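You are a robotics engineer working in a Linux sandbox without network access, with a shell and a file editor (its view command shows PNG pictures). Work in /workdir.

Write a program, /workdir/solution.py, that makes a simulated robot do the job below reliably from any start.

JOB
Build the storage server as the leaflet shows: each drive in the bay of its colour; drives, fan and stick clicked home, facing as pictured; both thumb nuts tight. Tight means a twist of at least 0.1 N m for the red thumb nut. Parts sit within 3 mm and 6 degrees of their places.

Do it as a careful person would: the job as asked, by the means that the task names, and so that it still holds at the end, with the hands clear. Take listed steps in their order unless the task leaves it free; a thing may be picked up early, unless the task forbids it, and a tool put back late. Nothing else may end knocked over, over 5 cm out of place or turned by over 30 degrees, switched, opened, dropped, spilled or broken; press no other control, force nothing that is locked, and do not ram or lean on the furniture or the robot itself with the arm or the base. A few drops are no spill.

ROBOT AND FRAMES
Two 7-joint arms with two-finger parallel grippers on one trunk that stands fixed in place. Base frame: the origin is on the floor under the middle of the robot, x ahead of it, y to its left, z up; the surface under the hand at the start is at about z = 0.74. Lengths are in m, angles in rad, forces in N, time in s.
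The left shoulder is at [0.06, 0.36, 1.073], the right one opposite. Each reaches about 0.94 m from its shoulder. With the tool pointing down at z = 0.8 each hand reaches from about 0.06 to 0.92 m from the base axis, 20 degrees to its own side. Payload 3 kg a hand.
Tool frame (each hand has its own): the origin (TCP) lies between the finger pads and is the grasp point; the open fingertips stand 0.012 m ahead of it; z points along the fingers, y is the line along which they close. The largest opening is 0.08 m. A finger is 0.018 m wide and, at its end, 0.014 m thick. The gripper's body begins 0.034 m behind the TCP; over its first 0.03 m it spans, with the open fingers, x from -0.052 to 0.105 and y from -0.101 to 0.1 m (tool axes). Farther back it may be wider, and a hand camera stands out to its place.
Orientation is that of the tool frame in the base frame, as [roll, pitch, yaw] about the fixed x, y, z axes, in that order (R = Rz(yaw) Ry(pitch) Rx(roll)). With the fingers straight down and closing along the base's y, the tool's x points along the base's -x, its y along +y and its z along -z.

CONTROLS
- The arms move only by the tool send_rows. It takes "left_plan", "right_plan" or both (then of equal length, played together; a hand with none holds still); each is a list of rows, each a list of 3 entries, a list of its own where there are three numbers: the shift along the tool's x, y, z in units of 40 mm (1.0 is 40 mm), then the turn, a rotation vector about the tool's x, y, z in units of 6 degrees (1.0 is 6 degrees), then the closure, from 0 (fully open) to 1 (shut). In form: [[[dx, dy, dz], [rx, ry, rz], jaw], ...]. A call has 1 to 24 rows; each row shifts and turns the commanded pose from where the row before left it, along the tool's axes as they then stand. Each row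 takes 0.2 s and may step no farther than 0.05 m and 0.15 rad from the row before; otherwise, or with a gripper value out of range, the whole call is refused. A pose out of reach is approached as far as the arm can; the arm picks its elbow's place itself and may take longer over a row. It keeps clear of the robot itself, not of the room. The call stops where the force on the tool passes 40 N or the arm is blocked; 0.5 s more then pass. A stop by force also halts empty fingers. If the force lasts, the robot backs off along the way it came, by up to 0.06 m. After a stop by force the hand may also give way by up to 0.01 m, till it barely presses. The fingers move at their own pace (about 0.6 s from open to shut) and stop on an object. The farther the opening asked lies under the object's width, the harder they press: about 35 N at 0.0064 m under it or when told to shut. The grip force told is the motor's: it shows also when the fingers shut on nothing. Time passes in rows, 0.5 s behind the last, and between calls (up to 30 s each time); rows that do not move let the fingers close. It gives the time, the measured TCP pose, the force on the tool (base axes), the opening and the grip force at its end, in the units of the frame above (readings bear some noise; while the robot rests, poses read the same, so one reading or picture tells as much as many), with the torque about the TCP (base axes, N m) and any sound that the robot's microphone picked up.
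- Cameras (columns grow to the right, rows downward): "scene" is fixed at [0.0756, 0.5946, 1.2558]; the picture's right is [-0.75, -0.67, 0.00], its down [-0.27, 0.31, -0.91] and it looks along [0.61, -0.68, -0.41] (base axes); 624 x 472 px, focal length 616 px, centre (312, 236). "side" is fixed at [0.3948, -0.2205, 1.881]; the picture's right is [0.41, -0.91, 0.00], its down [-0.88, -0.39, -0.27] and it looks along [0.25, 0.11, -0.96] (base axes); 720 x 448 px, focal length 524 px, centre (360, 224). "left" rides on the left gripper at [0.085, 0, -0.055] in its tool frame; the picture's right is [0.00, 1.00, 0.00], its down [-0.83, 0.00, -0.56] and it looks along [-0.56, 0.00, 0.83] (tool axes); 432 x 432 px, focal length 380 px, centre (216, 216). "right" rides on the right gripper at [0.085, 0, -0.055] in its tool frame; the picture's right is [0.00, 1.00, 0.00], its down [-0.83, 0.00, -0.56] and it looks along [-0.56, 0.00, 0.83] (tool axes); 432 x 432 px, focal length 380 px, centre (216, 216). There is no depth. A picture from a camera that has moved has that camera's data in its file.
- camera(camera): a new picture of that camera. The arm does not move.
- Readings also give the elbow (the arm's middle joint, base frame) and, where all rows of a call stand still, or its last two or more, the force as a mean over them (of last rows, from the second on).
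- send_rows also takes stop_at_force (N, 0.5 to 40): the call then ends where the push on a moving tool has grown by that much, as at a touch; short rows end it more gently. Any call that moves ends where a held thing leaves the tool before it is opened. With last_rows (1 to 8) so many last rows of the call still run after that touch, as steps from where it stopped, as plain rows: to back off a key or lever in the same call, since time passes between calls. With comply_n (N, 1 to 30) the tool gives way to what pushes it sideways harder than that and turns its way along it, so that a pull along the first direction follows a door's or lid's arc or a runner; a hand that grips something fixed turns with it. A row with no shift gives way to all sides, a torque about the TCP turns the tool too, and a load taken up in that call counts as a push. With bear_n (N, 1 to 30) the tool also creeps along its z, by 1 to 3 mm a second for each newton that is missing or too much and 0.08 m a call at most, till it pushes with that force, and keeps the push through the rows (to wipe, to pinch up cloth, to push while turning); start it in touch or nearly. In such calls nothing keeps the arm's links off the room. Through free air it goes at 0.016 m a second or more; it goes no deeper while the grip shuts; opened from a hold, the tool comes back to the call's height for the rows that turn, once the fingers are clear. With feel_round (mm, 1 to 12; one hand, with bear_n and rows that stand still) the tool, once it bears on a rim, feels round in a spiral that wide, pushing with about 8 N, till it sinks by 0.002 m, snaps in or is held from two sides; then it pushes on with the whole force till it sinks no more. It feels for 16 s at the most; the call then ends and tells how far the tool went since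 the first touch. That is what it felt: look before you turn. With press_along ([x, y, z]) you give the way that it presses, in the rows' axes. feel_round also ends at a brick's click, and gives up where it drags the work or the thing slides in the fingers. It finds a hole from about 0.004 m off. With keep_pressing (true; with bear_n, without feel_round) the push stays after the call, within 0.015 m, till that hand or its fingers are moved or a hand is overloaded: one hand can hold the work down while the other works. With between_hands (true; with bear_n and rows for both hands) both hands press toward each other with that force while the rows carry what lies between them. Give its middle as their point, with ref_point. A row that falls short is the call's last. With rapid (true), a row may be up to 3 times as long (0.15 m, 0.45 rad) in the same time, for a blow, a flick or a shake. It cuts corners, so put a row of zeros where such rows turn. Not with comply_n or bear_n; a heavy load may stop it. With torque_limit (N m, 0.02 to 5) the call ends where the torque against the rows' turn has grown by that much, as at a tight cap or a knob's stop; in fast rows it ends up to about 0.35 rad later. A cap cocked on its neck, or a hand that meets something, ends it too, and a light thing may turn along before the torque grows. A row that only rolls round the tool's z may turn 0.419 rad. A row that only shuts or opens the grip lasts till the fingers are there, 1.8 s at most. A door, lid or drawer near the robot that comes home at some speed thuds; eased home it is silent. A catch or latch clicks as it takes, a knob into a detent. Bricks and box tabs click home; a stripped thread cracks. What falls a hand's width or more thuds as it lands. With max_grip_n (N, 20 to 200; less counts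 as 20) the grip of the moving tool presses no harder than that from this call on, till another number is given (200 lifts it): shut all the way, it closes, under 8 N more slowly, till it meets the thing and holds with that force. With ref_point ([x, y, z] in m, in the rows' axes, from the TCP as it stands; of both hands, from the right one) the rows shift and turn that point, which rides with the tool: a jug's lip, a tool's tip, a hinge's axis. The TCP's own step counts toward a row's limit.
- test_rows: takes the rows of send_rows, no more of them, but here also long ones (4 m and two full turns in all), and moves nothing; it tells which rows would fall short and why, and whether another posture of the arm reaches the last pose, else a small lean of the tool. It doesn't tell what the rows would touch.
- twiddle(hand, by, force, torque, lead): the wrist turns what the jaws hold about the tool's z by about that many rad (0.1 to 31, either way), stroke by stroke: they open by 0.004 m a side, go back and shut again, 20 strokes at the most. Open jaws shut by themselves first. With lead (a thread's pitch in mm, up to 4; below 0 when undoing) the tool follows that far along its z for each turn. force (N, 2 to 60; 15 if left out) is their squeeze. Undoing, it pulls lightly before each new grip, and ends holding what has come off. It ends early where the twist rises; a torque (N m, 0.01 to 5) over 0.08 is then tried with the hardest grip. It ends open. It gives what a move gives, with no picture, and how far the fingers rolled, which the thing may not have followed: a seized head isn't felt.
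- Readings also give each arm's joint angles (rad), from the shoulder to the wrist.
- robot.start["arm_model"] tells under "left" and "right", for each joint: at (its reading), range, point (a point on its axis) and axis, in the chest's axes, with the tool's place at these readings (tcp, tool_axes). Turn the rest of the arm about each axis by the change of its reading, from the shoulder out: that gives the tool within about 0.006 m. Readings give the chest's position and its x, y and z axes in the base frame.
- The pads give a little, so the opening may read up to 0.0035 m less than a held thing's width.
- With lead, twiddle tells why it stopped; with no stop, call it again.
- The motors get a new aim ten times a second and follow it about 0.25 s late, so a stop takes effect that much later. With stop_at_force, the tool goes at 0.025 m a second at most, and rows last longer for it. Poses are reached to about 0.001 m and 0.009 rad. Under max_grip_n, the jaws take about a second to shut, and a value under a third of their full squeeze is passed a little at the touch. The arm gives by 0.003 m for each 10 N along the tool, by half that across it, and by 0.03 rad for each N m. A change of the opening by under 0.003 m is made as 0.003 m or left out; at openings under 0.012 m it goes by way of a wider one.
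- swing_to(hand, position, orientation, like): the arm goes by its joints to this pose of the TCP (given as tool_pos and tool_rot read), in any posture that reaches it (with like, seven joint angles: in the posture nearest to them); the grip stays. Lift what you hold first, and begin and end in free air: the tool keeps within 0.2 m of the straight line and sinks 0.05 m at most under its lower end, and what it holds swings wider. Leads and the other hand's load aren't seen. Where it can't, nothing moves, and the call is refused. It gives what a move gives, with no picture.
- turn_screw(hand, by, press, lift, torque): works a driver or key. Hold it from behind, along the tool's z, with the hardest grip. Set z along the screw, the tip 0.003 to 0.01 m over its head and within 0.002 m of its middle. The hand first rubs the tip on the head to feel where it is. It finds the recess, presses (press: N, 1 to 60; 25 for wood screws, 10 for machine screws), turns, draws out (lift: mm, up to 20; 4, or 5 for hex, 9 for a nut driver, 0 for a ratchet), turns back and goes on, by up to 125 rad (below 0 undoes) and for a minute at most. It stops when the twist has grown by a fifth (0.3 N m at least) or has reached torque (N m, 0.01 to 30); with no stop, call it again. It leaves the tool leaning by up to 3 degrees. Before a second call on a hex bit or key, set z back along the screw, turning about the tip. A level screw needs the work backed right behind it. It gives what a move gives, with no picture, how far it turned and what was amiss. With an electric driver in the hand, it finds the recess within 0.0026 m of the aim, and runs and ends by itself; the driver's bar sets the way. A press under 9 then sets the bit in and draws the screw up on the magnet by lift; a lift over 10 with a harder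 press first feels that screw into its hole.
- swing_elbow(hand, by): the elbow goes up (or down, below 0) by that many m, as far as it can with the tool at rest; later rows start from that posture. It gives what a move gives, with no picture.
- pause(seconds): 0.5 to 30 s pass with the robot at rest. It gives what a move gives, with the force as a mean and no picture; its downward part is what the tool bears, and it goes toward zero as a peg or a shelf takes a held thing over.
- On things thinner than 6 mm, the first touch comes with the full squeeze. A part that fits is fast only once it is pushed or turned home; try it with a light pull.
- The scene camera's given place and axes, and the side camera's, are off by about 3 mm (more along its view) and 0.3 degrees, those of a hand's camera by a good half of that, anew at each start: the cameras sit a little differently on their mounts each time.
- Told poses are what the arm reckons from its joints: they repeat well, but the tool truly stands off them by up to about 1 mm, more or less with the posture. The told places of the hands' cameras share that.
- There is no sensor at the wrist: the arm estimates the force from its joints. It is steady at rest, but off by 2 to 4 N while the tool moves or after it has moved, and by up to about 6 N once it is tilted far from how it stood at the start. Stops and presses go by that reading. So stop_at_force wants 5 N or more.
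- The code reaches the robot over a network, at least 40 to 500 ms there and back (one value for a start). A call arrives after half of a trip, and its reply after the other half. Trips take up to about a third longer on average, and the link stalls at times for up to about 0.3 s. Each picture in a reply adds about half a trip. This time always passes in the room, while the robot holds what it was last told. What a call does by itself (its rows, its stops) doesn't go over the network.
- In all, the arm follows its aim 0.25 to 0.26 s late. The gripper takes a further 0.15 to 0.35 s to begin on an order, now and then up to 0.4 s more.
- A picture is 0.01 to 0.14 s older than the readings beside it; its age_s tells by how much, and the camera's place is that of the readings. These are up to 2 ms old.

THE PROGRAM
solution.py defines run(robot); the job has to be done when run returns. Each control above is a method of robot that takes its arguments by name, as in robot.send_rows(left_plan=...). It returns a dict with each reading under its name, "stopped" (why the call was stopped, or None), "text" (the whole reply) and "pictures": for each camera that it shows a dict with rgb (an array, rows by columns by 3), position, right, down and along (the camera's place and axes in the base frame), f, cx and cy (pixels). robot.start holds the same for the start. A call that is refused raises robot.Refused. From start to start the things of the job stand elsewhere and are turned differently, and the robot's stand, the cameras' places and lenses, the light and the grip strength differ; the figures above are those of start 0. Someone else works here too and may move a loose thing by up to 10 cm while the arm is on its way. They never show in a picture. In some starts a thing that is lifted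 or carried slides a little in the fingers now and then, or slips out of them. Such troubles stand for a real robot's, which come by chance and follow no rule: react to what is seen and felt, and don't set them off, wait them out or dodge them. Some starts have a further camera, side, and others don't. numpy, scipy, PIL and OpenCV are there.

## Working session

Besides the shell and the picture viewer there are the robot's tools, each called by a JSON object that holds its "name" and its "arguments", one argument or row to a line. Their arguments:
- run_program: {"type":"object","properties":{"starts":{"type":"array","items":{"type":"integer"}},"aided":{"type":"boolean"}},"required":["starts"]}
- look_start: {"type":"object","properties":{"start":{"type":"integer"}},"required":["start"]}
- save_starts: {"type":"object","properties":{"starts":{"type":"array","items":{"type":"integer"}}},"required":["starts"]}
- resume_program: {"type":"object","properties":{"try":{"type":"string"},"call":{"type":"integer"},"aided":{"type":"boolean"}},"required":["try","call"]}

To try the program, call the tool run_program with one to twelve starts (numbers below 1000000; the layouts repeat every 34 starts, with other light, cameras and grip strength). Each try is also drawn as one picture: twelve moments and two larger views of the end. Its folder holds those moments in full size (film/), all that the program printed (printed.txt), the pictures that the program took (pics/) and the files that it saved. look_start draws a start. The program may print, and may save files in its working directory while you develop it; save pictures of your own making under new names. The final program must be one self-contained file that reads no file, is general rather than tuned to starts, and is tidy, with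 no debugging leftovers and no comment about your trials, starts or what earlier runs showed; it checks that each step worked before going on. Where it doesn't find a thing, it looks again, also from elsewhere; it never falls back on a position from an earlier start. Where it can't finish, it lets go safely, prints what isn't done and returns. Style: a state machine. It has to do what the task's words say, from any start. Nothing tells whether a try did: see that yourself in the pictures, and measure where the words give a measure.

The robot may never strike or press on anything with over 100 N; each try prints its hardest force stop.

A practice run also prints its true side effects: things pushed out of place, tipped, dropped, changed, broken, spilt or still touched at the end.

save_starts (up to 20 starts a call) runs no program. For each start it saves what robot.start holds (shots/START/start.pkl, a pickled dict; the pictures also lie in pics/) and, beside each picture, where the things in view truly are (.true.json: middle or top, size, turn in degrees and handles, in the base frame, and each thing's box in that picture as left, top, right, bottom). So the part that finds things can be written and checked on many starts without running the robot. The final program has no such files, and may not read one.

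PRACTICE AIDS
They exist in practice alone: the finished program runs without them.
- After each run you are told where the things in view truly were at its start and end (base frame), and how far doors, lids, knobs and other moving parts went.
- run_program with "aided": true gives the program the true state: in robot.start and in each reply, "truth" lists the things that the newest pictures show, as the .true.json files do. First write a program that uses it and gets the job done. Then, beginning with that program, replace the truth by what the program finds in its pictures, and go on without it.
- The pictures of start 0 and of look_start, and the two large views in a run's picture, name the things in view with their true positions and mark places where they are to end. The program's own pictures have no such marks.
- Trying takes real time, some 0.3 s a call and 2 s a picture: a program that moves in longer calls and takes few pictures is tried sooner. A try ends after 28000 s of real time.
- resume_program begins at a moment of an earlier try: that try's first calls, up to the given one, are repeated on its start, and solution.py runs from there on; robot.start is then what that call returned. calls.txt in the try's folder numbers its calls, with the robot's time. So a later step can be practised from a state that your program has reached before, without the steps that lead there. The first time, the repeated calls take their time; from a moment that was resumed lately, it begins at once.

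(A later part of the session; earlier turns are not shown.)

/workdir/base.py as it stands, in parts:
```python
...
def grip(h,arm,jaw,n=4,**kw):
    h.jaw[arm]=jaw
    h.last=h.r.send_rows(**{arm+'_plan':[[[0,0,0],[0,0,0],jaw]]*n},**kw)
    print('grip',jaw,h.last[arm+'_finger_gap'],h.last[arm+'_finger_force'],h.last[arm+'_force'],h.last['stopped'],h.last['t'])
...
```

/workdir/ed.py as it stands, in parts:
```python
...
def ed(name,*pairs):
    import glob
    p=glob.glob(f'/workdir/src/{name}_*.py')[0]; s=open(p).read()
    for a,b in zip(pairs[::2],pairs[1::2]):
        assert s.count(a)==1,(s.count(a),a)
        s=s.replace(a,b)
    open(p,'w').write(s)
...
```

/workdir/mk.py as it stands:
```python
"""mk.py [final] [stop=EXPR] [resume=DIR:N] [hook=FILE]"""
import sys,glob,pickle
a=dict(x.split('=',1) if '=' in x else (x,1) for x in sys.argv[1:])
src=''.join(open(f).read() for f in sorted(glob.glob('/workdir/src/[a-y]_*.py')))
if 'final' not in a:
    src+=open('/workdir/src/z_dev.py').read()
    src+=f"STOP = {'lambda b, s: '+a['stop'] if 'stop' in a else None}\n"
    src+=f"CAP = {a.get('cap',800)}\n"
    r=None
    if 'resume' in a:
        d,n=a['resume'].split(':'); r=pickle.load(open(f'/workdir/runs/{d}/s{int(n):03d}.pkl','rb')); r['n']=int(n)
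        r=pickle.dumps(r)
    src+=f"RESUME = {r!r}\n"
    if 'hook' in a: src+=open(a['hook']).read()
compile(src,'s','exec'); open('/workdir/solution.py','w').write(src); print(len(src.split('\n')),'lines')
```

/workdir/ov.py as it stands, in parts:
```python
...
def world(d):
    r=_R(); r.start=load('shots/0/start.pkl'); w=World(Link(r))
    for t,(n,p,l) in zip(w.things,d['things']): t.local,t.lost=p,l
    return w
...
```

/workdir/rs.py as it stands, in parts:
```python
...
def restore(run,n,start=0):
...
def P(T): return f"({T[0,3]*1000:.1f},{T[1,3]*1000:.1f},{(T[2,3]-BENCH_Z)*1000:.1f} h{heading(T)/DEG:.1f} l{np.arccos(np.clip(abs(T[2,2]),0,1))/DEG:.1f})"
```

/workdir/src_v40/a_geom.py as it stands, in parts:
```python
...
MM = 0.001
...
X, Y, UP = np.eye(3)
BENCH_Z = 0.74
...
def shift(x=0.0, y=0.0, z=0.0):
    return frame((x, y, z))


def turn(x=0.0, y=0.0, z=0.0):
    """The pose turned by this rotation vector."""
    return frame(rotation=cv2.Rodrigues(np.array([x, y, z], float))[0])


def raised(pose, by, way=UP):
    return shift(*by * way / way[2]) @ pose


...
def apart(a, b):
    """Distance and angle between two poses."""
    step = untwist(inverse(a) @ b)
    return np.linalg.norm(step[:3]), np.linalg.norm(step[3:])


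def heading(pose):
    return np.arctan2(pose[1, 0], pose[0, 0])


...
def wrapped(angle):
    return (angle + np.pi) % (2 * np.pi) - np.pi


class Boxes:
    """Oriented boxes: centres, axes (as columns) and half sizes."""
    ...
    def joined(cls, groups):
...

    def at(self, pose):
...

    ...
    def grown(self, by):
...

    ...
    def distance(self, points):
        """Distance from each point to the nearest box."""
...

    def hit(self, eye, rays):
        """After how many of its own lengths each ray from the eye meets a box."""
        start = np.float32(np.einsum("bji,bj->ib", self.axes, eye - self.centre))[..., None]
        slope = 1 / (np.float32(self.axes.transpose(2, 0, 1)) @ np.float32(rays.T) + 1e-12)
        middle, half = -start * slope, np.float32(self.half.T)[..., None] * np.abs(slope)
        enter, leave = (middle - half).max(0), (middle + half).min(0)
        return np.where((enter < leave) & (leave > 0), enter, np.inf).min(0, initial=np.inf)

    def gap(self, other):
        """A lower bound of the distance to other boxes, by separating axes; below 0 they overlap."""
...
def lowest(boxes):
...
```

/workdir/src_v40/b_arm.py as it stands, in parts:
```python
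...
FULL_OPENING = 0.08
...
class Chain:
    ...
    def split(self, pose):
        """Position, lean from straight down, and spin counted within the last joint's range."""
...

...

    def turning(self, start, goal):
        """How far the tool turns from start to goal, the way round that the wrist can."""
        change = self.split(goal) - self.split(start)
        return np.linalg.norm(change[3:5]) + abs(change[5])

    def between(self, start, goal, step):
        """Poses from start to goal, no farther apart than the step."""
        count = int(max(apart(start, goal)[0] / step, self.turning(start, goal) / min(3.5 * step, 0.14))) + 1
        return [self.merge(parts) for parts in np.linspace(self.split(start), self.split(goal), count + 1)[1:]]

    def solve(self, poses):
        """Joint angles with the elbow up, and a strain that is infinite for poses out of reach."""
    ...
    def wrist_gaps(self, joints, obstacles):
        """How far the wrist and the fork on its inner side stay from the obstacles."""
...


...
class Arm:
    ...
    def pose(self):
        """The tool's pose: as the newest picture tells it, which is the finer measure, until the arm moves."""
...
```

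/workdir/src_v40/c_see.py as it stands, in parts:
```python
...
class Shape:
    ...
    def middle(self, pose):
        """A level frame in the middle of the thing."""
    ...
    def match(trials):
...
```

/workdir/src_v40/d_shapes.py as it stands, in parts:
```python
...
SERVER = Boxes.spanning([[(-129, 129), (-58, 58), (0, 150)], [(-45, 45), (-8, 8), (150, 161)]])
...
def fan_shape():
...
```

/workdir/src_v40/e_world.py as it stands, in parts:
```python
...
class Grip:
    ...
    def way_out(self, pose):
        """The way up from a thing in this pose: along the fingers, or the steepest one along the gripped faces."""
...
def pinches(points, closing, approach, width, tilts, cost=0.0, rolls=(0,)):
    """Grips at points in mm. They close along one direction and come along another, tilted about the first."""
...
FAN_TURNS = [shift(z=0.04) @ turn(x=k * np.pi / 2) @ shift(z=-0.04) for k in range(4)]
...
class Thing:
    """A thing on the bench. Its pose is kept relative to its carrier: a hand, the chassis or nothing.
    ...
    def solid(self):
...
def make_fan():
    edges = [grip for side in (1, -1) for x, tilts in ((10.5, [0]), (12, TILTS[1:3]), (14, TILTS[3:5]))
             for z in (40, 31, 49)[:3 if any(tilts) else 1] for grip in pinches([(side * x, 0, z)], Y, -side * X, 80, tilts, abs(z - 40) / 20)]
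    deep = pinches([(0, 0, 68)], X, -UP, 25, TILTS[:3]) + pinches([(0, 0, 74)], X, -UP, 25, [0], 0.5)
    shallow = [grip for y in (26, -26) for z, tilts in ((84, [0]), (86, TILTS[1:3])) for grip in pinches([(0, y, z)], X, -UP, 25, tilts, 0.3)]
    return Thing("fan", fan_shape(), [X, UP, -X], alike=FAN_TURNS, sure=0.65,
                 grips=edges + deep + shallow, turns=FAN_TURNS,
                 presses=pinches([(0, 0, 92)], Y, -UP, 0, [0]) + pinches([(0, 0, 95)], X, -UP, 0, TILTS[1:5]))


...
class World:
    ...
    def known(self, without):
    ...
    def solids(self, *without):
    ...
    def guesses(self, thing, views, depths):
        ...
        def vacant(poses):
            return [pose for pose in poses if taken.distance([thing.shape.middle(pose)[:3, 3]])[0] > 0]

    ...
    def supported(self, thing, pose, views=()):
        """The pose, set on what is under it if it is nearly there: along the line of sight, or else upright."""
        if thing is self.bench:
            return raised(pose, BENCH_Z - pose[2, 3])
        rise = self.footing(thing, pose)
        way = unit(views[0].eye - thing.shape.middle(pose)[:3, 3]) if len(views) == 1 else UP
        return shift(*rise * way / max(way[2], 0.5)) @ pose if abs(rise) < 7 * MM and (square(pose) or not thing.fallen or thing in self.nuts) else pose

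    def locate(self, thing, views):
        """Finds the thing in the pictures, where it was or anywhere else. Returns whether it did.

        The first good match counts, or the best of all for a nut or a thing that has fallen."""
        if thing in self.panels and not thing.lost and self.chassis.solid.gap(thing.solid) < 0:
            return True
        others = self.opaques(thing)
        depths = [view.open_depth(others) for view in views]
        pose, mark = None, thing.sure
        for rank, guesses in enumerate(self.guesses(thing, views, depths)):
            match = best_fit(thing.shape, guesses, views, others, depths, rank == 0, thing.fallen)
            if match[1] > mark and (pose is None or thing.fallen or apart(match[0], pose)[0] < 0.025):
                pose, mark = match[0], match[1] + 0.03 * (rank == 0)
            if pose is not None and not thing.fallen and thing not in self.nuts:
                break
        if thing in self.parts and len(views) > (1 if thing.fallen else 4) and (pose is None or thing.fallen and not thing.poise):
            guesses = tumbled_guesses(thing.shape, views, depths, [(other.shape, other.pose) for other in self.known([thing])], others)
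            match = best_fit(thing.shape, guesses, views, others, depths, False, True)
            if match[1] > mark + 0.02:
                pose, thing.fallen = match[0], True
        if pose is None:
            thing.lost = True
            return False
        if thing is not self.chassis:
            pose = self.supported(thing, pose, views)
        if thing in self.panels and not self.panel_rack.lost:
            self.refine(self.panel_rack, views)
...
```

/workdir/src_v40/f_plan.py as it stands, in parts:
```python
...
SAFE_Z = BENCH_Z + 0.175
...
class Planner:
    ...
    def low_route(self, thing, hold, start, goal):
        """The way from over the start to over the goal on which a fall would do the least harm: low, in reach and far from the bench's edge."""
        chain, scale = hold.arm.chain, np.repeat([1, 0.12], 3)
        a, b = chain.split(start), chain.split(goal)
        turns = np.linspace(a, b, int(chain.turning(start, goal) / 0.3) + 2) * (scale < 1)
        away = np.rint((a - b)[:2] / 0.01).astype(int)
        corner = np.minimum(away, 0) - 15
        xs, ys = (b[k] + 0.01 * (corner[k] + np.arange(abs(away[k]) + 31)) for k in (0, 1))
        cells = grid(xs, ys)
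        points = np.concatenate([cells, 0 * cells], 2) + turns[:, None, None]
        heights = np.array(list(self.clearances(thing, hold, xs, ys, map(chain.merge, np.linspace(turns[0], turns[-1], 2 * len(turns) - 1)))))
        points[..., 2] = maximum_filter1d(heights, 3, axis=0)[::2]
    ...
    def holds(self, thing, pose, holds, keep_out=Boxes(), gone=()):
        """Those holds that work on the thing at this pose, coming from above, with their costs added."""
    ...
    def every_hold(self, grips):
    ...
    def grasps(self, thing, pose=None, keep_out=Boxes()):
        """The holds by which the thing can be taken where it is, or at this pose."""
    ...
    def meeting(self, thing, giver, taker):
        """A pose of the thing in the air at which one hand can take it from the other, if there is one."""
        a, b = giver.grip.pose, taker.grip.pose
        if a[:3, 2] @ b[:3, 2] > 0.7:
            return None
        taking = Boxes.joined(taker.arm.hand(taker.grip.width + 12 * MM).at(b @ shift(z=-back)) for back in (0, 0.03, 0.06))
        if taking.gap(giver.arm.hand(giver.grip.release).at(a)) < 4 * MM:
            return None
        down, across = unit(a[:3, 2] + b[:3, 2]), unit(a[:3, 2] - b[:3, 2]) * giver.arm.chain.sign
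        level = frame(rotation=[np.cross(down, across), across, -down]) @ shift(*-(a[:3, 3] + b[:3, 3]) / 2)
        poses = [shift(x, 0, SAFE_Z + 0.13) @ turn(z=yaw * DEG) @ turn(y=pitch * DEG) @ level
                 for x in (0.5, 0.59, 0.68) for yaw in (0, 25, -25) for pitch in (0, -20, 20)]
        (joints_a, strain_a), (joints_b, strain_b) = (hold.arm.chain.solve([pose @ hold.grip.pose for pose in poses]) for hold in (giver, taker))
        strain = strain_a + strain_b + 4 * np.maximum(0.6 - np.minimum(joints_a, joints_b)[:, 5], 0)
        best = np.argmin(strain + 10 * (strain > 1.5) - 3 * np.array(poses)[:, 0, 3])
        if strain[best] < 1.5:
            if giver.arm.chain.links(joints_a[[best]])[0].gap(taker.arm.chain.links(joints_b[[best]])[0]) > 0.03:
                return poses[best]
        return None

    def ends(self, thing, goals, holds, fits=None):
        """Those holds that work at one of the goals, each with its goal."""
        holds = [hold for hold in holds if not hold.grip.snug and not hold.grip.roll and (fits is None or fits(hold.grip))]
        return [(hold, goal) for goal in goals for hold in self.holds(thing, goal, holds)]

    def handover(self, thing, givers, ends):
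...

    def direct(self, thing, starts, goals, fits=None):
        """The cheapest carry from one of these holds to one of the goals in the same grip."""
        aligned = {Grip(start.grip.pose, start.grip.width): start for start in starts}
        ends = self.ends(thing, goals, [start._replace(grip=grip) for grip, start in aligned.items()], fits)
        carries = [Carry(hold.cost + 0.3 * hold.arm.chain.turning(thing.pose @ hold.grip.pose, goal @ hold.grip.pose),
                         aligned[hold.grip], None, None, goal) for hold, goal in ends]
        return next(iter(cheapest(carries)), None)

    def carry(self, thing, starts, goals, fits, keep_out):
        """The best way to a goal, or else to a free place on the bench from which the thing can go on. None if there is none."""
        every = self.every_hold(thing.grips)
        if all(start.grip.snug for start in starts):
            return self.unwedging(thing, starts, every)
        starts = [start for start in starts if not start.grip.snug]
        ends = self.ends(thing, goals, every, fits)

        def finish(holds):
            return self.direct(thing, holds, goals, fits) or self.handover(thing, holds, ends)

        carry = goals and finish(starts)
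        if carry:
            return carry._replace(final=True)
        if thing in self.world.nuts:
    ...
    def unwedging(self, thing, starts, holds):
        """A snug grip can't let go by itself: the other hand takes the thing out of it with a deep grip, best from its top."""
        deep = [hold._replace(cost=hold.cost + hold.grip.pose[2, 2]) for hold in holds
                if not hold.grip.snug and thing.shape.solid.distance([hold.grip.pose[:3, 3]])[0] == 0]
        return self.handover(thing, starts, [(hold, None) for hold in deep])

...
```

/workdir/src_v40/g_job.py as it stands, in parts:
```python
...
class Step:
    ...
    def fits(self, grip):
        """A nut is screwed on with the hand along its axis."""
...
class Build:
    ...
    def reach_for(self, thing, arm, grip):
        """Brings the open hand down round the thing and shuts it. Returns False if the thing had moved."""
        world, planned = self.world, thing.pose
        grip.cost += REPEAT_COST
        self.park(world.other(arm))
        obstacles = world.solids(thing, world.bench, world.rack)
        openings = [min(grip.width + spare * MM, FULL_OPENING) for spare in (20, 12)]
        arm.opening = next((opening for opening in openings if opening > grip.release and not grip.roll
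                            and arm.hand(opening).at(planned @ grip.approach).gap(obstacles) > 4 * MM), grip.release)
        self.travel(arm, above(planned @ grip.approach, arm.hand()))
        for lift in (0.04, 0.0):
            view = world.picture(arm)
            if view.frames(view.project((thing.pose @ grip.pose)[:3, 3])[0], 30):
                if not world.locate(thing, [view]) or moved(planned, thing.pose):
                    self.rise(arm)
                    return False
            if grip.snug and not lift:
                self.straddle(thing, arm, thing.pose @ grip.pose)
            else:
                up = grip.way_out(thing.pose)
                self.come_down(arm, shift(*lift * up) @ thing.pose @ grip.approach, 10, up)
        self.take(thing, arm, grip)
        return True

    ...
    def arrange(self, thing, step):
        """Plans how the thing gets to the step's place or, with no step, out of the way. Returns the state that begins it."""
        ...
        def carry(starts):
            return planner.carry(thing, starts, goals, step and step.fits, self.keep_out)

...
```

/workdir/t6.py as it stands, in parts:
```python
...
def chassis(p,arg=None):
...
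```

```bash
cd /workdir && cat ov.py | head -40; cat tmp/d1.py; cat rs.py; python ov.py runs/046_start1098 369,374,397,431 "thumb nut" 1 4 2>&1 | tail -3
```

```text
"""ov.py RUN N[,N..] name [scale] : overlay of the believed pose after that picture"""
from dev import *
def getview(run,n):
    d=load(f'runs/{run}/v{int(n):03d}.pkl'); v=View(d['pic'],d['camera'],Boxes(*d['blockers'])); v.rgb=d['pic']['rgb']; v.d=d; return v
class _R:
    class Refused(Exception): pass
def world(d):
    r=_R(); r.start=load('shots/0/start.pkl'); w=World(Link(r))
    for t,(n,p,l) in zip(w.things,d['things']): t.local,t.lost=p,l
    return w
if __name__=='__main__':
    ims=[]
    for n in sys.argv[2].split(','):
        v=getview(sys.argv[1],n); w=world(v.d)
        names=sys.argv[3].split(',') if len(sys.argv)>3 else []
        items=[(t.shape,t.pose) for t in w.things if not t.lost and any(k in t.name for k in names)]
        ims.append(overlay(v,items,float(sys.argv[4]) if len(sys.argv)>4 else 2))
    mont(ims,min(len(ims),int(sys.argv[5]) if len(sys.argv)>5 else 2),"tmp/a.png")
from rs import *
def why(b,th,grips,pose=None):
    pl=b.planner; w=b.world; pose=th.pose if pose is None else pose; obs=w.solids(th); out=collections.Counter(); best=[]
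    for arm in w.arms:
        own=[g for g in grips if (pose@g.approach)[2,2]<-0.6]; tools=[pose@g.approach for g in own]
        over=SAFE_Z-lowest(th.shape.solid.at(pose))
        j,s=arm.chain.solve(tools+[raised(t,over) for t in tools]); wr=arm.chain.wrist_gaps(j[:len(own)],obs); s=s.reshape(2,-1)
        for k,(g,t) in enumerate(zip(own,tools)):
            if not np.isfinite(s[0,k]): out[arm.side,'reach']+=1
            elif not np.isfinite(s[1,k]): out[arm.side,'reach-over']+=1
            elif wr[k]<=0: out[arm.side,'wrist']+=1
            else:
                hand=arm.hand(g.release).at(t); up=g.way_out(pose)
                g0=hand.gap(obs); g1=Boxes.joined(hand.at(shift(*o*up)) for o in (0,0.02,0.045,0.07,0.1,0.13)).gap(obs)
                out[arm.side,'hit' if g0<-0.0015 else 'hit-up' if g1<-0.0015 else 'ok']+=1; best.append((round(g0*1000),round(g1*1000),arm.side[0],P(t)))
    print(dict(out),sorted(best)[::-1][:3])
import collections
for a in sys.argv[1:]:
    run,n,nm=a.split(':'); fs=sorted(glob.glob(f'runs/{run}/s*.pkl')); b=restore(run,int(fs[int(n)][-7:-4]))
    th=[t for t in b.world.things if t.fallen and nm in t.name][0]; solid=th.solid
    x,y=th.shape.middle(th.pose)[:2,3]; top=inverse(th.pose)@shift(x,y,relief(solid,grid([x],[y]),1).item())
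    tips=[Grip(top@turn(z=yaw*DEG)@turn(y=tilt*DEG)@shift(-9*MM*np.sign(tilt),0,FINGERTIP)@DOWN,0,abs(tilt)/40) for yaw in range(0,360,20) for tilt in (-24,-12,0,12,22,32,42,50)]
    print(run,th.name,P(th.pose@top),[ (round(t.solid.gap(solid)*1000),t.name) for t in b.world.known([th]) if t.solid.gap(solid)<0.01]); why(b,th,tips); why(b,th,th.grips+th.rescues)
    print('chassis',P(b.world.chassis.pose),'rack',P(b.world.rack.pose),'local',place(inverse(b.world.chassis.pose),th.shape.middle(th.pose)[:3,3])*1000)
"""restore a Build offline from sNNN.pkl"""
from dev import *
from ov import getview
class R:
    class Refused(Exception): pass
def restore(run,n,start=0):
    s=load(glob.glob(f'runs/{run}*/s{n:03d}.pkl')[0]); r=R(); r.start=s.get('readings') or load(f'shots/{start}/start.pkl')
    b=Build(r); w=b.world
    for th,(local,lost,car) in zip(w.things,s['things']):
        th.gripped,th.local,th.lost,th.carrier=local,local,lost,{None:None,'chassis':w.chassis,'left':w.arms[0],'right':w.arms[1]}[car]
    for th,f in zip(w.things,s.get('fallen',())): th.fallen,th.origin=f
    for x,d in zip(b.steps,s['done']): x.done=d
    for a,(o,op,wd) in zip(w.arms,s['arms']): a.camera_offset,a.opening,a.width=o,op,wd
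    b.aligned=s['aligned']; b.thing=None if s['thing'] is None else w.things[s['thing']]
    return b
def P(T): return f"({T[0,3]*1000:.1f},{T[1,3]*1000:.1f},{(T[2,3]-BENCH_Z)*1000:.1f} h{heading(T)/DEG:.1f} l{np.arccos(np.clip(abs(T[2,2]),0,1))/DEG:.1f})"
    def load(f): return pickle.load(open(f,'rb'))
                                    ~~~~^^^^^^^^
FileNotFoundError: [Errno 2] No such file or directory: 'runs/runs/046_start1098/v369.pkl'
```

```bash
cd /workdir && python ov.py 046_start1098 369,374,397,431 "thumb nut,leaflet" 0.9 4 2>&1 | tail -3; cat > tmp/e1.py <<'E'
from rs import *
b=restore('046_start1108',int(sorted(glob.glob('runs/046_start1108/s*.pkl'))[-1][-7:-4])); w=b.world
for t in w.things: print(t.name,P(t.pose))
for f in sorted(glob.glob('runs/046_start1108/s*.pkl'))[:24]:
    b=restore('046_start1108',int(f[-7:-4])); w=b.world; n=w.nuts[1]; pl=b.planner
    if b.aligned:
        h=pl.holds(n,n.pose,pl.every_hold(n.grips),SERVER.at(w.chassis.pose).grown(0.02),w.before_nuts)
        print(f[-7:-4],P(n.pose),[(x.arm.side,round(x.cost,1),P(n.pose@x.grip.pose)) for x in h[:2]],len(h),len(pl.grasps(n)))
E
PYTHONPATH=$PYTHONPATH:. python tmp/e1.py
```

```text
bench (511.2,-151.7,0.0 h-90.1 l0.4)
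leaflet (843.5,-49.2,2.7 h-92.1 l0.1)
chassis (615.8,-128.2,2.2 h-91.2 l0.4)
lid (616.3,-129.1,134.0 h88.8 l0.4)
panel rack (610.7,-418.6,0.7 h-90.0 l0.3)
blue drive (614.9,-176.4,29.8 h-91.2 l0.4)
green drive (615.6,-144.4,30.1 h-91.2 l0.4)
yellow drive (616.3,-112.4,30.3 h-91.2 l0.4)
red drive (616.9,-80.4,30.5 h-91.2 l0.4)
dust filter (617.7,-43.4,30.8 h-91.2 l0.4)
boot stick (708.2,204.8,4.2 h-91.5 l2.4)
rack (609.3,133.5,0.0 h-90.3 l0.0)
side panel (562.9,-127.3,30.3 h-91.2 l0.4)
side panel (668.9,-129.5,30.0 h-91.2 l0.4)
fan (614.1,-215.4,29.6 h-91.2 l0.4)
thumb nut (613.8,-246.2,137.5 h-91.2 l0.4)
thumb nut (795.6,126.8,0.0 h-90.0 l0.0)
058 (795.6,126.8,0.0 h-90.0 l0.0) [] 0 0
077 (795.6,126.8,0.0 h-90.0 l0.0) [] 0 0
095 (795.6,126.8,0.0 h-90.0 l0.0) [] 0 0
118 (795.6,126.8,0.0 h-90.0 l0.0) [] 0 0
124 (795.6,126.8,0.0 h-90.0 l0.0) [] 0 0
126 (795.6,126.8,0.0 h-90.0 l0.0) [] 0 0
131 (795.6,126.8,0.0 h-90.0 l0.0) [] 0 0
133 (795.6,126.8,0.0 h-90.0 l0.0) [] 0 0
155 (795.6,126.8,0.0 h-90.0 l0.0) [] 0 0
165 (795.6,126.8,0.0 h-90.0 l0.0) [] 0 0
184 (795.6,126.8,0.0 h-90.0 l0.0) [] 0 0
210 (795.6,126.8,0.0 h-90.0 l0.0) [] 0 0
233 (795.6,126.8,0.0 h-90.0 l0.0) [] 0 0
257 (795.6,126.8,0.0 h-90.0 l0.0) [] 0 0
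269 (795.6,126.8,0.0 h-90.0 l0.0) [] 0 0
283 (795.6,126.8,0.0 h-90.0 l0.0) [] 0 0
301 (795.6,126.8,0.0 h-90.0 l0.0) [] 0 0
322 (795.6,126.8,0.0 h-90.0 l0.0) [] 0 0
```

View /workdir/tmp/a.png

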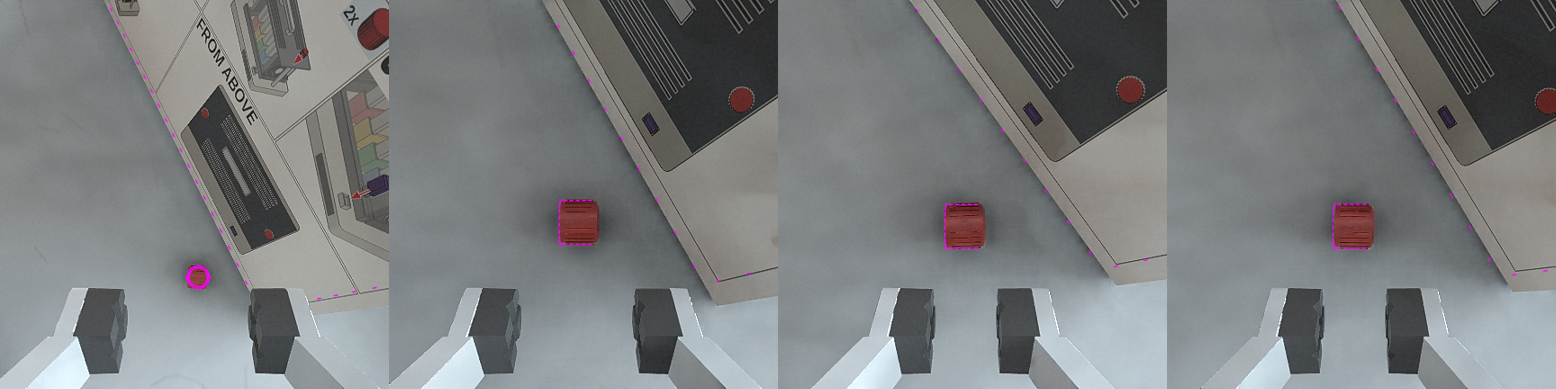

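```bash
cd /workdir && sed -n 125,189p src/d_shapes.py; cat > tmp/e2.py <<'E'
from rs import *
import collections
def why(b,th,grips,pose=None):
    pl=b.planner; w=b.world; pose=th.pose if pose is None else pose; obs=w.solids(th); out=collections.Counter(); best=[]
    for arm in w.arms:
        own=[g for g in grips if (pose@g.approach)[2,2]<-0.6]; tools=[pose@g.approach for g in own]
        over=SAFE_Z-lowest(th.shape.solid.at(pose))
        j,s=arm.chain.solve(tools+[raised(t,over) for t in tools]); wr=arm.chain.wrist_gaps(j[:len(own)],obs); s=s.reshape(2,-1)
        for k,(g,t) in enumerate(zip(own,tools)):
            if not np.isfinite(s[0,k]): out[arm.side,'reach']+=1
            elif not np.isfinite(s[1,k]): out[arm.side,'reach-over']+=1
            else:
                hand=arm.hand(g.release).at(t); up=g.way_out(pose)
                hh=Boxes.joined(hand.at(shift(*o*up)) for o in (0,0.02,0.045,0.07,0.1,0.13))
                gs=sorted((hh.gap(o.solid),o.name) for o in w.known([th,w.bench]))[0]
                ws=sorted((arm.chain.wrist_gaps(j[[k]],o.solid)[0],o.name) for o in w.known([th,w.bench]))[0]
                best.append((round(min(gs[0],ws[0])*1000),round(gs[0]*1000),gs[1],round(ws[0]*1000),ws[1],arm.side[0],P(t),np.round(t[:2,2],2)))
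    print(dict(out)); 
    for x in sorted(best,key=lambda x:-x[0])[:8]: print(x)
if __name__=='__main__':
    b=restore('046_start1108',322); n=b.world.nuts[1]; why(b,n,n.grips)
    b=restore('046_start1098',int(sorted(glob.glob('runs/046_start1098/s*.pkl'))[-6][-7:-4])); n=[n for n in b.world.nuts if n.fallen][0]; print(P(n.pose),P(b.world.leaflet.pose)); why(b,n,n.grips+n.rescues)
E
PYTHONPATH=$PYTHONPATH:. python tmp/e2.py
```

```text
    circle = np.array([[np.cos(angle), np.sin(angle), 0] for angle in np.arange(8) * np.pi / 4])
    match = 0.0
    for view, (z, sign) in itertools.product(views, ((0, -1), (15, 1))):
        points, normal = place(pose, (np.r_[circle, 5 * circle] + z * UP) * MM), sign * pose[:3, 2]
        if unit(view.eye - points[0]) @ normal > 0.3 and view.shows(points, normal, others).all():
            light = sample(view.root, view.project(points)[0])[:, 0]
            match += sign * (light[:8].min() / np.median(light[8:]) - 0.9)
    return match


def stick_shape():
    shape = Shape("purple", 1.5 * DEG)
    shape.box((-9, 9), (-4.5, 4.5), (12, 42), "purple", bevel=1.7)
    shape.box((-6, 6), (-2.25, 2.25), (0, 12), "any")
    return shape


PANEL_SLOTS = (-24.4, 24.4)


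def rack_shape():
    shape = Shape()
    shape.box((-100, 95), (-50, 171), (0, 4), "light")
    for x in (-70.5, -23.5, 23.5, 70.5):
        shape.pocket(x, 0, (11.1, 38.6), (4, 24), 2.8, "any", "any")
    shape.pocket(-10.5, 115, (6.5, 43.5), (4, 22), 2.8, "any", "any")
    shape.pocket(54.5, 115, (15.9, 43.5), (4, 16), 2.8, "any", "any")
    shape.pocket(-70.5, 100, (9.4, 5.65), (4, 12), 2.8, "any", "any")
    return shape


def panel_rack_shape():
    shape = Shape()
    shape.box((-120.3, 120.3), (-50, 50), (0, 3), "light")
    for y in PANEL_SLOTS:
        shape.pocket(0, y, (103.8, 4.9), (3, 20), 3.2, "any", "any")
    return shape


def leaflet_shape():
    """The leaning face, with its bottom edge along x, and the room behind it."""
    shape = Shape()
    depth, height = 170, 265
    normal = unit(np.array([0, -height, depth]))
    shape.quad([(-210, 0, 3), (210, 0, 3), (210, depth, height), (-210, depth, height)], normal, "beige")
    shape.add_spots(np.linspace((-200, 8, 17), (200, 8, 17), 20), UP, "beige")
    lean = turn(x=-np.arctan2(depth, height))
    shape.solid = shape.opaque = Boxes.spanning([(-210, 210), (0.5, 120), (-60, np.hypot(depth, height))]).at(lean)
    return shape


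BENCH_HALF_WIDTH, BENCH_DEPTH = 520, 600


def bench_shape():
    """The top, with its near edge along x."""
    shape = Shape()
    shape.face([(-BENCH_HALF_WIDTH, BENCH_HALF_WIDTH), (0, BENCH_DEPTH), (0, 0)], 2, 1, "any")
    shape.edges, shape.spots = shape.edges[shape.edges[:, 1] < 0.4], shape.spots[shape.spots[:, 1] < 0.25]
    shape.solid = Boxes.spanning([(-BENCH_HALF_WIDTH, BENCH_HALF_WIDTH), (0, BENCH_DEPTH), (-60, 0)])
    return shape


BEYOND_BENCH = Boxes.spanning([[(-1500, 1500), (-900, 3), (-1, 8)], [(BENCH_HALF_WIDTH, 1500), (-900, 900), (-1, 30)],
                               [(-1500, -BENCH_HALF_WIDTH), (-900, 900), (-1, 30)]])
{('left', 'reach'): 119, ('left', 'reach-over'): 2, ('right', 'reach'): 259}
(9, 9, 'rack', 51, 'lid', 'l', '(795.5,126.8,16.2 h0.0 l23.0)', array([ 0.39, -0.  ]))
(8, 8, 'rack', 50, 'lid', 'l', '(795.5,126.8,15.7 h-180.0 l15.0)', array([ 0.26, -0.  ]))
(8, 8, 'rack', 50, 'lid', 'l', '(795.5,126.8,15.7 h0.0 l15.0)', array([ 0.26, -0.  ]))
(8, 8, 'rack', 61, 'lid', 'l', '(795.5,126.8,16.7 h0.0 l30.0)', array([ 0.5, -0. ]))
(6, 6, 'rack', 65, 'lid', 'l', '(795.5,126.8,13.5 h180.0 l0.0)', array([ 0., -0.]))
(5, 5, 'rack', 55, 'lid', 'l', '(795.5,126.8,16.7 h-15.0 l30.0)', array([ 0.48, -0.13]))
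(4, 4, 'rack', 54, 'lid', 'l', '(795.5,126.8,16.2 h-15.0 l23.0)', array([ 0.38, -0.1 ]))
(4, 4, 'rack', 47, 'lid', 'l', '(795.5,126.8,16.2 h15.0 l23.0)', array([0.38, 0.1 ]))
(860.3,-109.4,8.6 h-123.4 l90.0) (908.9,47.1,-0.6 h-92.5 l0.0)
{('left', 'reach'): 98, ('right', 'reach'): 78}
(13, 25, 'leaflet', 13, 'lid', 'r', '(864.1,-117.3,14.7 h146.6 l36.3)', array([0.33, 0.49]))
(13, 17, 'leaflet', 13, 'lid', 'r', '(864.1,-117.3,14.7 h-33.4 l36.3)', array([0.33, 0.49]))
(13, 25, 'leaflet', 13, 'lid', 'r', '(864.1,-117.3,14.7 h146.6 l36.3)', array([0.33, 0.49]))
(13, 17, 'leaflet', 13, 'lid', 'r', '(864.1,-117.3,14.7 h-33.4 l36.3)', array([0.33, 0.49]))
(5, 22, 'leaflet', 5, 'lid', 'r', '(863.3,-118.5,13.3 h146.6 l51.3)', array([0.43, 0.65]))
(5, 22, 'leaflet', 5, 'lid', 'r', '(863.3,-118.5,13.3 h-33.4 l51.3)', array([0.43, 0.65]))
(5, 22, 'leaflet', 5, 'lid', 'r', '(863.3,-118.5,13.3 h146.6 l51.3)', array([0.43, 0.65]))
(5, 22, 'leaflet', 5, 'lid', 'r', '(863.3,-118.5,13.3 h-33.4 l51.3)', array([0.43, 0.65]))
```

```bash
cd /workdir && cp -r src src_v41 && cat ed.py && python - <<'E'
from ed import *
ed('b','''    def turning(self, start, goal):
        """How far the tool turns from start to goal, the way round that the wrist can."""
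        change = self.split(goal) - self.split(start)
        return np.linalg.norm(change[3:5]) + abs(change[5])
''','''    def span(self, start, goal):
        """The parts of both poses, such that the tool turns from one to the other the way round that the wrist can."""
        first, last = self.split(start), self.split(goal)
        if apart(start, goal)[1] < 0.3:
            last[5] = first[5] + wrapped(last[5] - first[5])
        return first, last

    def turning(self, start, goal):
        change = np.subtract(*self.span(start, goal))
        return np.linalg.norm(change[3:5]) + abs(change[5])
''',
'np.linspace(self.split(start), self.split(goal), count + 1)','np.linspace(*self.span(start, goal), count + 1)')
ed('f','a, b = chain.split(start), chain.split(goal)','a, b = chain.span(start, goal)',
'if a[:3, 2] @ b[:3, 2] > 0.7:','if not -0.9 < a[:3, 2] @ b[:3, 2] < 0.7:',
'''    def ends(self, thing, goals, holds, fits=None):
        """Those holds that work at one of the goals, each with its goal."""
        holds = [hold for hold in holds if not hold.grip.snug and not hold.grip.roll and (fits is None or fits(hold.grip))]
        return [(hold, goal) for goal in goals for hold in self.holds(thing, goal, holds)]
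''','''    def ends(self, thing, goals, holds, step=None):
        """Those holds that work at one of the goals, each with its goal. To tuck a thing in, the elbow needs some bend to spare."""
        holds = [hold for hold in holds if not hold.grip.snug and not hold.grip.roll and (not step or step.fits(hold.grip))]
        return [(hold, goal) for goal in goals for hold in self.holds(thing, goal, holds)
                if not (step and step.mouth) or hold.arm.chain.solve([goal @ hold.grip.pose])[0][0, 3] > 1.1]
''',
'def direct(self, thing, starts, goals, fits=None):','def direct(self, thing, starts, goals, step=None):',
'for grip, start in aligned.items()], fits)','for grip, start in aligned.items()], step)',
'def carry(self, thing, starts, goals, fits, keep_out):','def carry(self, thing, starts, goals, step, keep_out):',
'ends = self.ends(thing, goals, every, fits)','ends = self.ends(thing, goals, every, step)',
'self.direct(thing, holds, goals, fits) or','self.direct(thing, holds, goals, step) or')
ed('g','planner.carry(thing, starts, goals, step and step.fits, self.keep_out)','planner.carry(thing, starts, goals, step, self.keep_out)',
'''        openings = [min(grip.width + spare * MM, FULL_OPENING) for spare in (20, 12)]
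        arm.opening = next((opening for opening in openings if opening > grip.release and not grip.roll
                            and arm.hand(opening).at(planned @ grip.approach).gap(obstacles) > 4 * MM), grip.release)
''','''        arm.opening = grip.release
        for opening in np.clip(grip.width + np.array([12, 20]) * MM, grip.release, FULL_OPENING):
            hand = arm.hand(opening).at(planned @ grip.approach)
            if not grip.roll and hand.gap(obstacles) > 4 * MM and lowest(hand) > BENCH_Z - MM:
                arm.opening = opening
''')
ed('e','return raised(pose, BENCH_Z - pose[2, 3])','return shift(*pose[:2, 3], BENCH_Z) @ turn(z=heading(pose))',
'''                 grips=edges + deep + shallow, turns=FAN_TURNS,''','''                 grips=edges + deep + shallow, rescues=corners, turns=FAN_TURNS,''',
'''    return Thing("fan", fan_shape()''','''    corners = [grip for side in (1, -1) for grip in pinches([(0, side * 38, 78)], X, -UP, 25, (-side * 27, -side * 36, -side * 45))]
    return Thing("fan", fan_shape()''',
'''        pose, mark = None, thing.sure
''','''        twins = Boxes.joined(twin.solid for twin in self.known([thing]) if twin.name == thing.name)
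        pose, mark = None, thing.sure
''',
'''            if match[1] > mark and (pose is None''','''            if match[1] > mark and twins.clear_of(thing.shape.middle(match[0])) and (pose is None''',
'''            if match[1] > mark + 0.02:''','''            if match[1] > mark + 0.02 and twins.clear_of(thing.shape.middle(match[0])):''',
'if taken.distance([thing.shape.middle(pose)[:3, 3]])[0] > 0]','if taken.clear_of(thing.shape.middle(pose))]')
ed('a','''    def hit(self, eye, rays):''','''    def clear_of(self, pose):
        """Whether the pose's origin lies outside all boxes."""
        return self.distance([pose[:3, 3]])[0] > 0

    def hit(self, eye, rays):''')
ed('f','thing.shape.solid.distance([hold.grip.pose[:3, 3]])[0] == 0]','not thing.shape.solid.clear_of(hold.grip.pose)]')
E
python mk.py; cat dev.py | head -20; cat > tmp/e3.py <<'E'
from rs import *
for run,n in (('046_start1102',179),('046_start1106',202)):
    b=restore(run,n); w=b.world; f=w.fan; print(P(f.pose),f.fallen)
    for h in b.planner.grasps(f)[:5]: print(h.arm.side,round(h.cost,2),P(f.pose@h.grip.pose),h.grip.pose[:3,3]*1000, h.grip.pose[:3,2])
    b.keep_out=SERVER.at(w.chassis.pose); print(b.arrange(f,b.steps[4]), b.plan)
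E
PYTHONPATH=$PYTHONPATH:. python tmp/e3.py; cat tp.sh; cat tplan.py
```

```text
"""tiny exact-replace helper"""
def ed(name,*pairs):
    import glob
    p=glob.glob(f'/workdir/src/{name}_*.py')[0]; s=open(p).read()
    for a,b in zip(pairs[::2],pairs[1::2]):
        assert s.count(a)==1,(s.count(a),a)
        s=s.replace(a,b)
    open(p,'w').write(s)
def cut(name,start,end,new):
    import glob
    p=glob.glob(f'/workdir/src/{name}_*.py')[0]; s=open(p).read()
    assert s.count(start)==1,(s.count(start),start)
    i=s.index(start); j=s.index(end,i+len(start)) if end else len(s)
    open(p,'w').write(s[:i]+new+s[j:])
2410 lines
"""offline helpers"""
import glob,pickle,sys,time,json
_src=''.join(open(f).read() for f in sorted(glob.glob('/workdir/src/[a-y]_*.py')))
exec(compile(_src,'all','exec'))
np.set_printoptions(precision=2,suppress=True,linewidth=180)
def load(f): return pickle.load(open(f,'rb'))
def toolof(p):
    return frame(p['position'],np.transpose([p['right'],p['down'],p['along']]))@inverse(CAMERA)
def mkview(p,offset=(0,0,0),gap=0.08):
    T=toolof(p)
    v=View(p,T@shift(*offset)@CAMERA,finger_boxes(gap).grown(0.002).at(T)); v.rgb=p['rgb']; v.tool=T
    return v
def overlay(v,items,scale=2,gamma=0.7,others=None):
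    im=cv2.resize(np.ascontiguousarray(v.rgb[:,:,::-1]),None,fx=scale,fy=scale,interpolation=cv2.INTER_CUBIC)
    im=(255*(im/255.)**gamma).astype(np.uint8)
    allb=Boxes.joined([s.opaque.at(p) for s,p in items]+([others] if others is not None else []))
    for shape,pose in items:
        e=shape.edges
        P=place(pose,e[:,:3]);T=e[:,3:6]@pose[:3,:3].T;N=e[:,6:9]@pose[:3,:3].T
        te=unit(v.eye-P);N=np.where(e[:,10:]>0,te,N);P=P+e[:,10:]*unit(np.cross(T,te))
(617.3,-116.5,29.4 h-87.9 l0.6) True
left 1.98 (579.8,-118.5,107.7 h1.6 l44.6) [  0. -38.  78.] [ 0.    0.71 -0.71]
left 1.98 (579.8,-118.5,107.7 h1.6 l44.6) [  0. -38.  78.] [ 0.    0.71 -0.71]
left 2.13 (579.8,-118.5,107.7 h1.8 l26.6) [  0. -38.  78.] [ 0.    0.45 -0.89]
left 2.14 (579.8,-118.5,107.7 h1.7 l35.6) [  0. -38.  78.] [ 0.    0.59 -0.81]
right 2.23 (579.8,-118.5,107.7 h1.7 l35.6) [  0. -38.  78.] [ 0.    0.59 -0.81]
State.PICK Carry(cost=np.float64(2.8829049144362706), first=Hold(cost=np.float64(1.975993358818696), arm=<dev.Arm object at 0x7ff8865b8050>, grip=<dev.Grip object at 0x7ff886608550>), second=None, meeting=None, goal=array([[ 0.03,  1.  , -0.  ,  0.62],
       [-1.  ,  0.03, -0.  , -0.12],
       [-0.  ,  0.  ,  1.  ,  0.78],
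       [ 0.  ,  0.  ,  0.  ,  1.  ]]), final=True)
(680.1,-215.9,37.2 h-85.9 l12.4) True
left 1.45 (626.4,-219.8,105.3 h4.0 l39.4) [  0. -38.  78.] [ 0.    0.45 -0.89]
left 1.67 (626.4,-219.8,105.3 h3.9 l48.4) [  0. -38.  78.] [ 0.    0.59 -0.81]
right 1.96 (687.1,-215.5,126.8 h-175.9 l2.6) [ 0. 26. 86.] [ 0.   -0.26 -0.97]
right 2.02 (700.5,-214.6,121.5 h-175.9 l14.6) [ 0. 38. 78.] [ 0.   -0.45 -0.89]
right 2.2 (687.1,-215.5,126.8 h4.1 l2.6) [ 0. 26. 86.] [ 0.   -0.26 -0.97]
State.PICK Carry(cost=np.float64(2.7629322833665633), first=Hold(cost=np.float64(1.9626901641810417), arm=<dev.Arm object at 0x7ff887232520>, grip=<dev.Grip object at 0x7ff8843b9db0>), second=None, meeting=None, goal=array([[ 0.06,  1.  ,  0.  ,  0.67],
       [-1.  ,  0.06, -0.  , -0.22],
       [-0.  , -0.  ,  1.  ,  0.78],
       [ 0.  ,  0.  ,  0.  ,  1.  ]]), final=True)
export OMP_NUM_THREADS=1 OPENBLAS_NUM_THREADS=1
python tplan.py $(seq 0 2 33) > tmp/p0.txt 2>&1 & python tplan.py $(seq 1 2 33) > tmp/p1.txt 2>&1; wait; cat tmp/p0.txt tmp/p1.txt | sort -n | sed 's/|blue/|b/;s/|gree/|g/;s/|yell/|y/;s/|red/|r/;s/thum/nut/g;s/TROUBLE/!!/'
"""offline planner test on true layouts"""
from dev import *
import lay
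class R:
    class Refused(Exception): pass
def setup(s):
    r=R(); r.start=load(f'shots/{s}/start.pkl'); b=Build(r); w=b.world; T=lay.things(s)
    g=lambda n:[t for t in T if t['name']==n]
    o=np.array(g('blue taped drive')[0]['centre'])[:2]-[0.61,0.208]
    F=turn(z=FACING); at=lambda x,y,z=0:shift(x+o[0],y+o[1],BENCH_Z+z)@F
    w.bench.put(at(0.511,-0.1)); w.rack.put(at(0.61,0.1845)); w.panel_rack.put(at(0.61,-0.37))
    for p,y in zip(w.panels,PANEL_SLOTS): p.put(w.panel_rack.pose@shift(0,y*MM,PLATE))
    def fromtruth(th,t,rest): th.put(shift(*t['centre'][:2])@turn(z=t['yaw']*DEG)@rest)
    fromtruth(w.chassis,g('server chassis')[0],w.chassis.rests[0]); fromtruth(w.lid,g('server lid')[0],w.lid.rests[0])
    for d,c in zip(w.drives,BAYS): fromtruth(d,g(c+' taped drive')[0],d.rests[0])
    fromtruth(w.filter,g('dust filter')[0],w.filter.rests[0]); fromtruth(w.stick,g('purple boot stick')[0],w.stick.rests[0])
    for n,t in zip(w.nuts,g('red thumb nut')): fromtruth(n,t,n.rests[0])
    t=g('server fan')[0]; fromtruth(w.fan,t,w.fan.rests[int(t['tilt']<45)]); w.fan.put(raised(w.fan.pose,t['centre'][2]-w.fan.shape.middle(w.fan.pose)[2,3]+0.0005))
    x=max([0.845+o[0]]+[th.solid.corners()[...,0].max()+0.02 for th in (w.chassis,w.fan,*w.nuts) if -0.3<th.pose[1,3]-o[1]<0.2])
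    w.leaflet.put(shift(x,-0.04+o[1],BENCH_Z)@F)
    return b
def desc(h,pose):
    t=pose@h.grip.pose
    return f"{h.arm.side[0]}{np.arccos(-t[2,2])/DEG:.0f}{'v' if t[2,0]<-0.1 else ''}{'!%.1f'%h.cost if h.cost>2.5 else ''}"
import os
DRAW=os.environ.get('DRAW'); TT=[]; IM=[]
def draw(w,th,poses,z):
    xs,ys=np.arange(0.98,0.45,-0.002),np.arange(0.48,-0.55,-0.002)
    t=np.maximum(relief(w.solids(th),grid(xs,ys),1)-BENCH_Z,-0.03); im=cv2.cvtColor(np.uint8(np.clip(60+t*1200,0,255)),cv2.COLOR_GRAY2BGR)
    px=lambda p:(int((0.48-p[1])/0.002),int((0.98-p[0])/0.002))
    for k,(p,h) in enumerate(zip(poses,z)):
        m=th.shape.middle(p@th.local)[:3,3]; col=tuple(int(v) for v in cv2.applyColorMap(np.uint8([[min(h*1.4,255)]]),cv2.COLORMAP_JET)[0,0]); cv2.circle(im,px(m),3,col,-1)
        if k%6==0: cv2.line(im,px(place(p,[0,-.1,-.034])),px(place(p,[0,.1,-.034])),(0,200,200),1)
    cv2.putText(im,f'{th.name} {z.max():.0f}',(5,15),0,0.5,(255,255,255)); IM.append(im)
if __name__=='__main__':
  for s in map(int,sys.argv[1:]):
    b=setup(s); w=b.world; out=f'{s}: '; t0=time.time()
    try:
      for k in range(30):
        st=b.choose()
        if st is State.FINISH: break
        if st is State.SLIDE:
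            h,poses=b.planner.slide_hold(b.plan); out+=f'slide {desc(h,poses[0])} {len(poses)}/{len(b.plan)} |'; w.chassis.put(poses[-1]); continue
        if st is State.DRAG:
            h,way=b.plan; b.thing.put(shift(*way)@b.thing.pose); out+=f'drag {b.thing.name} {desc(h,b.thing.pose)} {way.round(2)}|'; continue
        c=b.plan; th=b.thing
        if th.carrier is None: out+=f"{th.name.split()[0][:4]} {desc(c.first,th.pose)}"
        if c.second:
            out+=f">{c.second.arm.side[0]}"; meet=c.meeting; th.carrier,th.local=c.second.arm,inverse(c.second.grip.pose); c.second.arm.width=c.second.grip.width; continue
        if th not in w.panels:
            a=c.first.arm; was=th.carrier; a.exact=raised(th.pose@c.first.grip.pose,0.012) if not was else meet@c.first.grip.pose; th.carrier,th.local=a,inverse(c.first.grip.pose); w.link.readings[a.side+'_finger_gap']=a.width=c.first.grip.width
            o=w.other(a); pk=shift(0.45,-0.5*o.chain.sign,BENCH_Z+0.38)@DOWN; o.exact=pk; w.link.readings[o.side+'_joint angles']=o.chain.solve([pk])[0][0]
            t1=time.time(); r=b.planner.low_route(th,held(th),a.pose,raised(c.goal@c.first.grip.pose,b.planner.entry(th,c.goal))); room=b.planner.room(a,r.poses); TT.append(time.time()-t1)
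            z=np.array([lowest(th.shape.solid.at(p@th.local))-BENCH_Z for p in r.poses])*1000
            out+=f" z{z.max():.0f}/{len(z)}"+(f" HIGH{room*1000:.0f}" if room<0.002 else '')
            if DRAW: draw(w,th,r.poses,z)
            a.exact=o.exact=None; th.carrier=None; w.link.readings[a.side+'_finger_gap']=0.08
            if was: out+=f" {desc(c.first,c.goal)}"
        if th.carrier: out+=f" {desc(c.first,c.goal)}"
        out+=('' if c.final else f" R({c.goal[0,3]:.2f},{c.goal[1,3]:.2f})")+'|'
        th.put(raised(c.goal,-b.step.short if c.final else 0),w.chassis if c.final else None)
        if c.final: b.step.done=True
    except Trouble as e: out+=f' TROUBLE {e}'
    print(out,f'{time.time()-t0:.0f}s route{max(TT):.1f}s',flush=True); TT.clear()
    if DRAW:
        IM+=[0*IM[0]]*(-len(IM)%3); cv2.imwrite(f'tmp/route{s}.png',np.vstack([np.hstack(IM[k:k+3]) for k in range(0,len(IM),3)])); IM.clear()
```

```bash
cd /workdir && cat mk.py | head -30; python mk.py resume=046_start1102:179 "stop=b.steps[4].done or b.effort>40" cap=100; (bash tp.sh > tmp/tp41.txt 2>&1 &) ; echo
```

```text
"""mk.py [final] [stop=EXPR] [resume=DIR:N] [hook=FILE]"""
import sys,glob,pickle
a=dict(x.split('=',1) if '=' in x else (x,1) for x in sys.argv[1:])
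src=''.join(open(f).read() for f in sorted(glob.glob('/workdir/src/[a-y]_*.py')))
if 'final' not in a:
    src+=open('/workdir/src/z_dev.py').read()
    src+=f"STOP = {'lambda b, s: '+a['stop'] if 'stop' in a else None}\n"
    src+=f"CAP = {a.get('cap',800)}\n"
    r=None
    if 'resume' in a:
        d,n=a['resume'].split(':'); r=pickle.load(open(f'/workdir/runs/{d}/s{int(n):03d}.pkl','rb')); r['n']=int(n)
        r=pickle.dumps(r)
    src+=f"RESUME = {r!r}\n"
    if 'hook' in a: src+=open(a['hook']).read()
compile(src,'s','exec'); open('/workdir/solution.py','w').write(src); print(len(src.split('\n')),'lines')
2410 lines
```

{"name": "resume_program", "arguments": {
  "try": "046_start1102",
  "call": 179
}}

```text
start 1102: the program ran to its end; ended at 800 s after 101 calls; force stops 7, the hardest at 48 N; side effects: none; picture: runs/047_start1102/film.png
truly, at the start (base frame, m): server chassis middle [0.728, -0.042, 0.812], turned -85.0 degrees; dust filter middle [0.725, 0.245, 0.792], turned -90.0 degrees; clear side panel middle [0.586, -0.32, 0.795], turned -90.0 degrees; clear side panel middle [0.634, -0.32, 0.795], turned -90.0 degrees; server lid middle [0.789, -0.357, 0.754], turned 74.0 degrees; red taped drive middle [0.61, 0.211, 0.794], turned -90.0 degrees; yellow taped drive middle [0.61, 0.305, 0.794], turned -90.0 degrees; green taped drive middle [0.61, 0.164, 0.794], turned -90.0 degrees; blue taped drive middle [0.61, 0.258, 0.794], turned -90.0 degrees; server fan middle [0.827, 0.153, 0.752], turned -10.0 degrees; red thumb nut middle [0.565, -0.147, 0.747], turned -124.0 degrees; red thumb nut middle [0.53, -0.316, 0.747], turned 80.0 degrees; purple boot stick middle [0.71, 0.305, 0.765], turned -90.0 degrees
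truly, at the end (base frame, m): server chassis middle [0.602, -0.03, 0.812], turned -88.0 degrees; dust filter middle [0.725, 0.245, 0.792], turned -90.0 degrees; clear side panel middle [0.586, -0.32, 0.795], turned -90.0 degrees; clear side panel middle [0.634, -0.32, 0.795], turned -90.0 degrees; server lid middle [0.789, -0.357, 0.754], turned 74.0 degrees; red taped drive middle [0.614, 0.018, 0.82], turned -88.0 degrees; yellow taped drive middle [0.615, -0.014, 0.82], turned -88.0 degrees; green taped drive middle [0.616, -0.046, 0.82], turned -88.0 degrees; blue taped drive middle [0.617, -0.078, 0.82], turned -88.0 degrees; server fan middle [0.619, -0.117, 0.808], turned -88.0 degrees; red thumb nut middle [0.698, -0.351, 0.747], turned -123.0 degrees; red thumb nut middle [0.53, -0.316, 0.747], turned 80.0 degrees; purple boot stick middle [0.71, 0.305, 0.765], turned -90.0 degrees; leaflet middle [1.008, -0.016, 0.873], turned -87.0 degrees
CHECK: the fan is not home
CHECK: the fan is not home
 follow
    stopped = self.send(steps[first:first + 24], **options)["stopped"]
              ~~~~~~~~~^^^^^^^^^^^^^^^^^^^^^^^^^^^^^^^^^^^^
  File "solution.py", line 349, in send
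    return self.link.call("send_rows", **{f"{self.side}_plan": rows}, **options)
           ~~~~~~~~~~~~~~^^^^^^^^^^^^^^^^^^^^^^^^^^^^^^^^^^^^^^^^^^^^^^^^^^^^^^^
  File "solution.py", line 2331, in _c
    if _n[0] - _n0[0] > CAP or time.time() - _t0 > 7000: raise RuntimeError('development cap')
                                                         ^^^^^^^^^^^^^^^^^^^^^^^^^^^^^^^^^^^^^
RuntimeError: development cap
```

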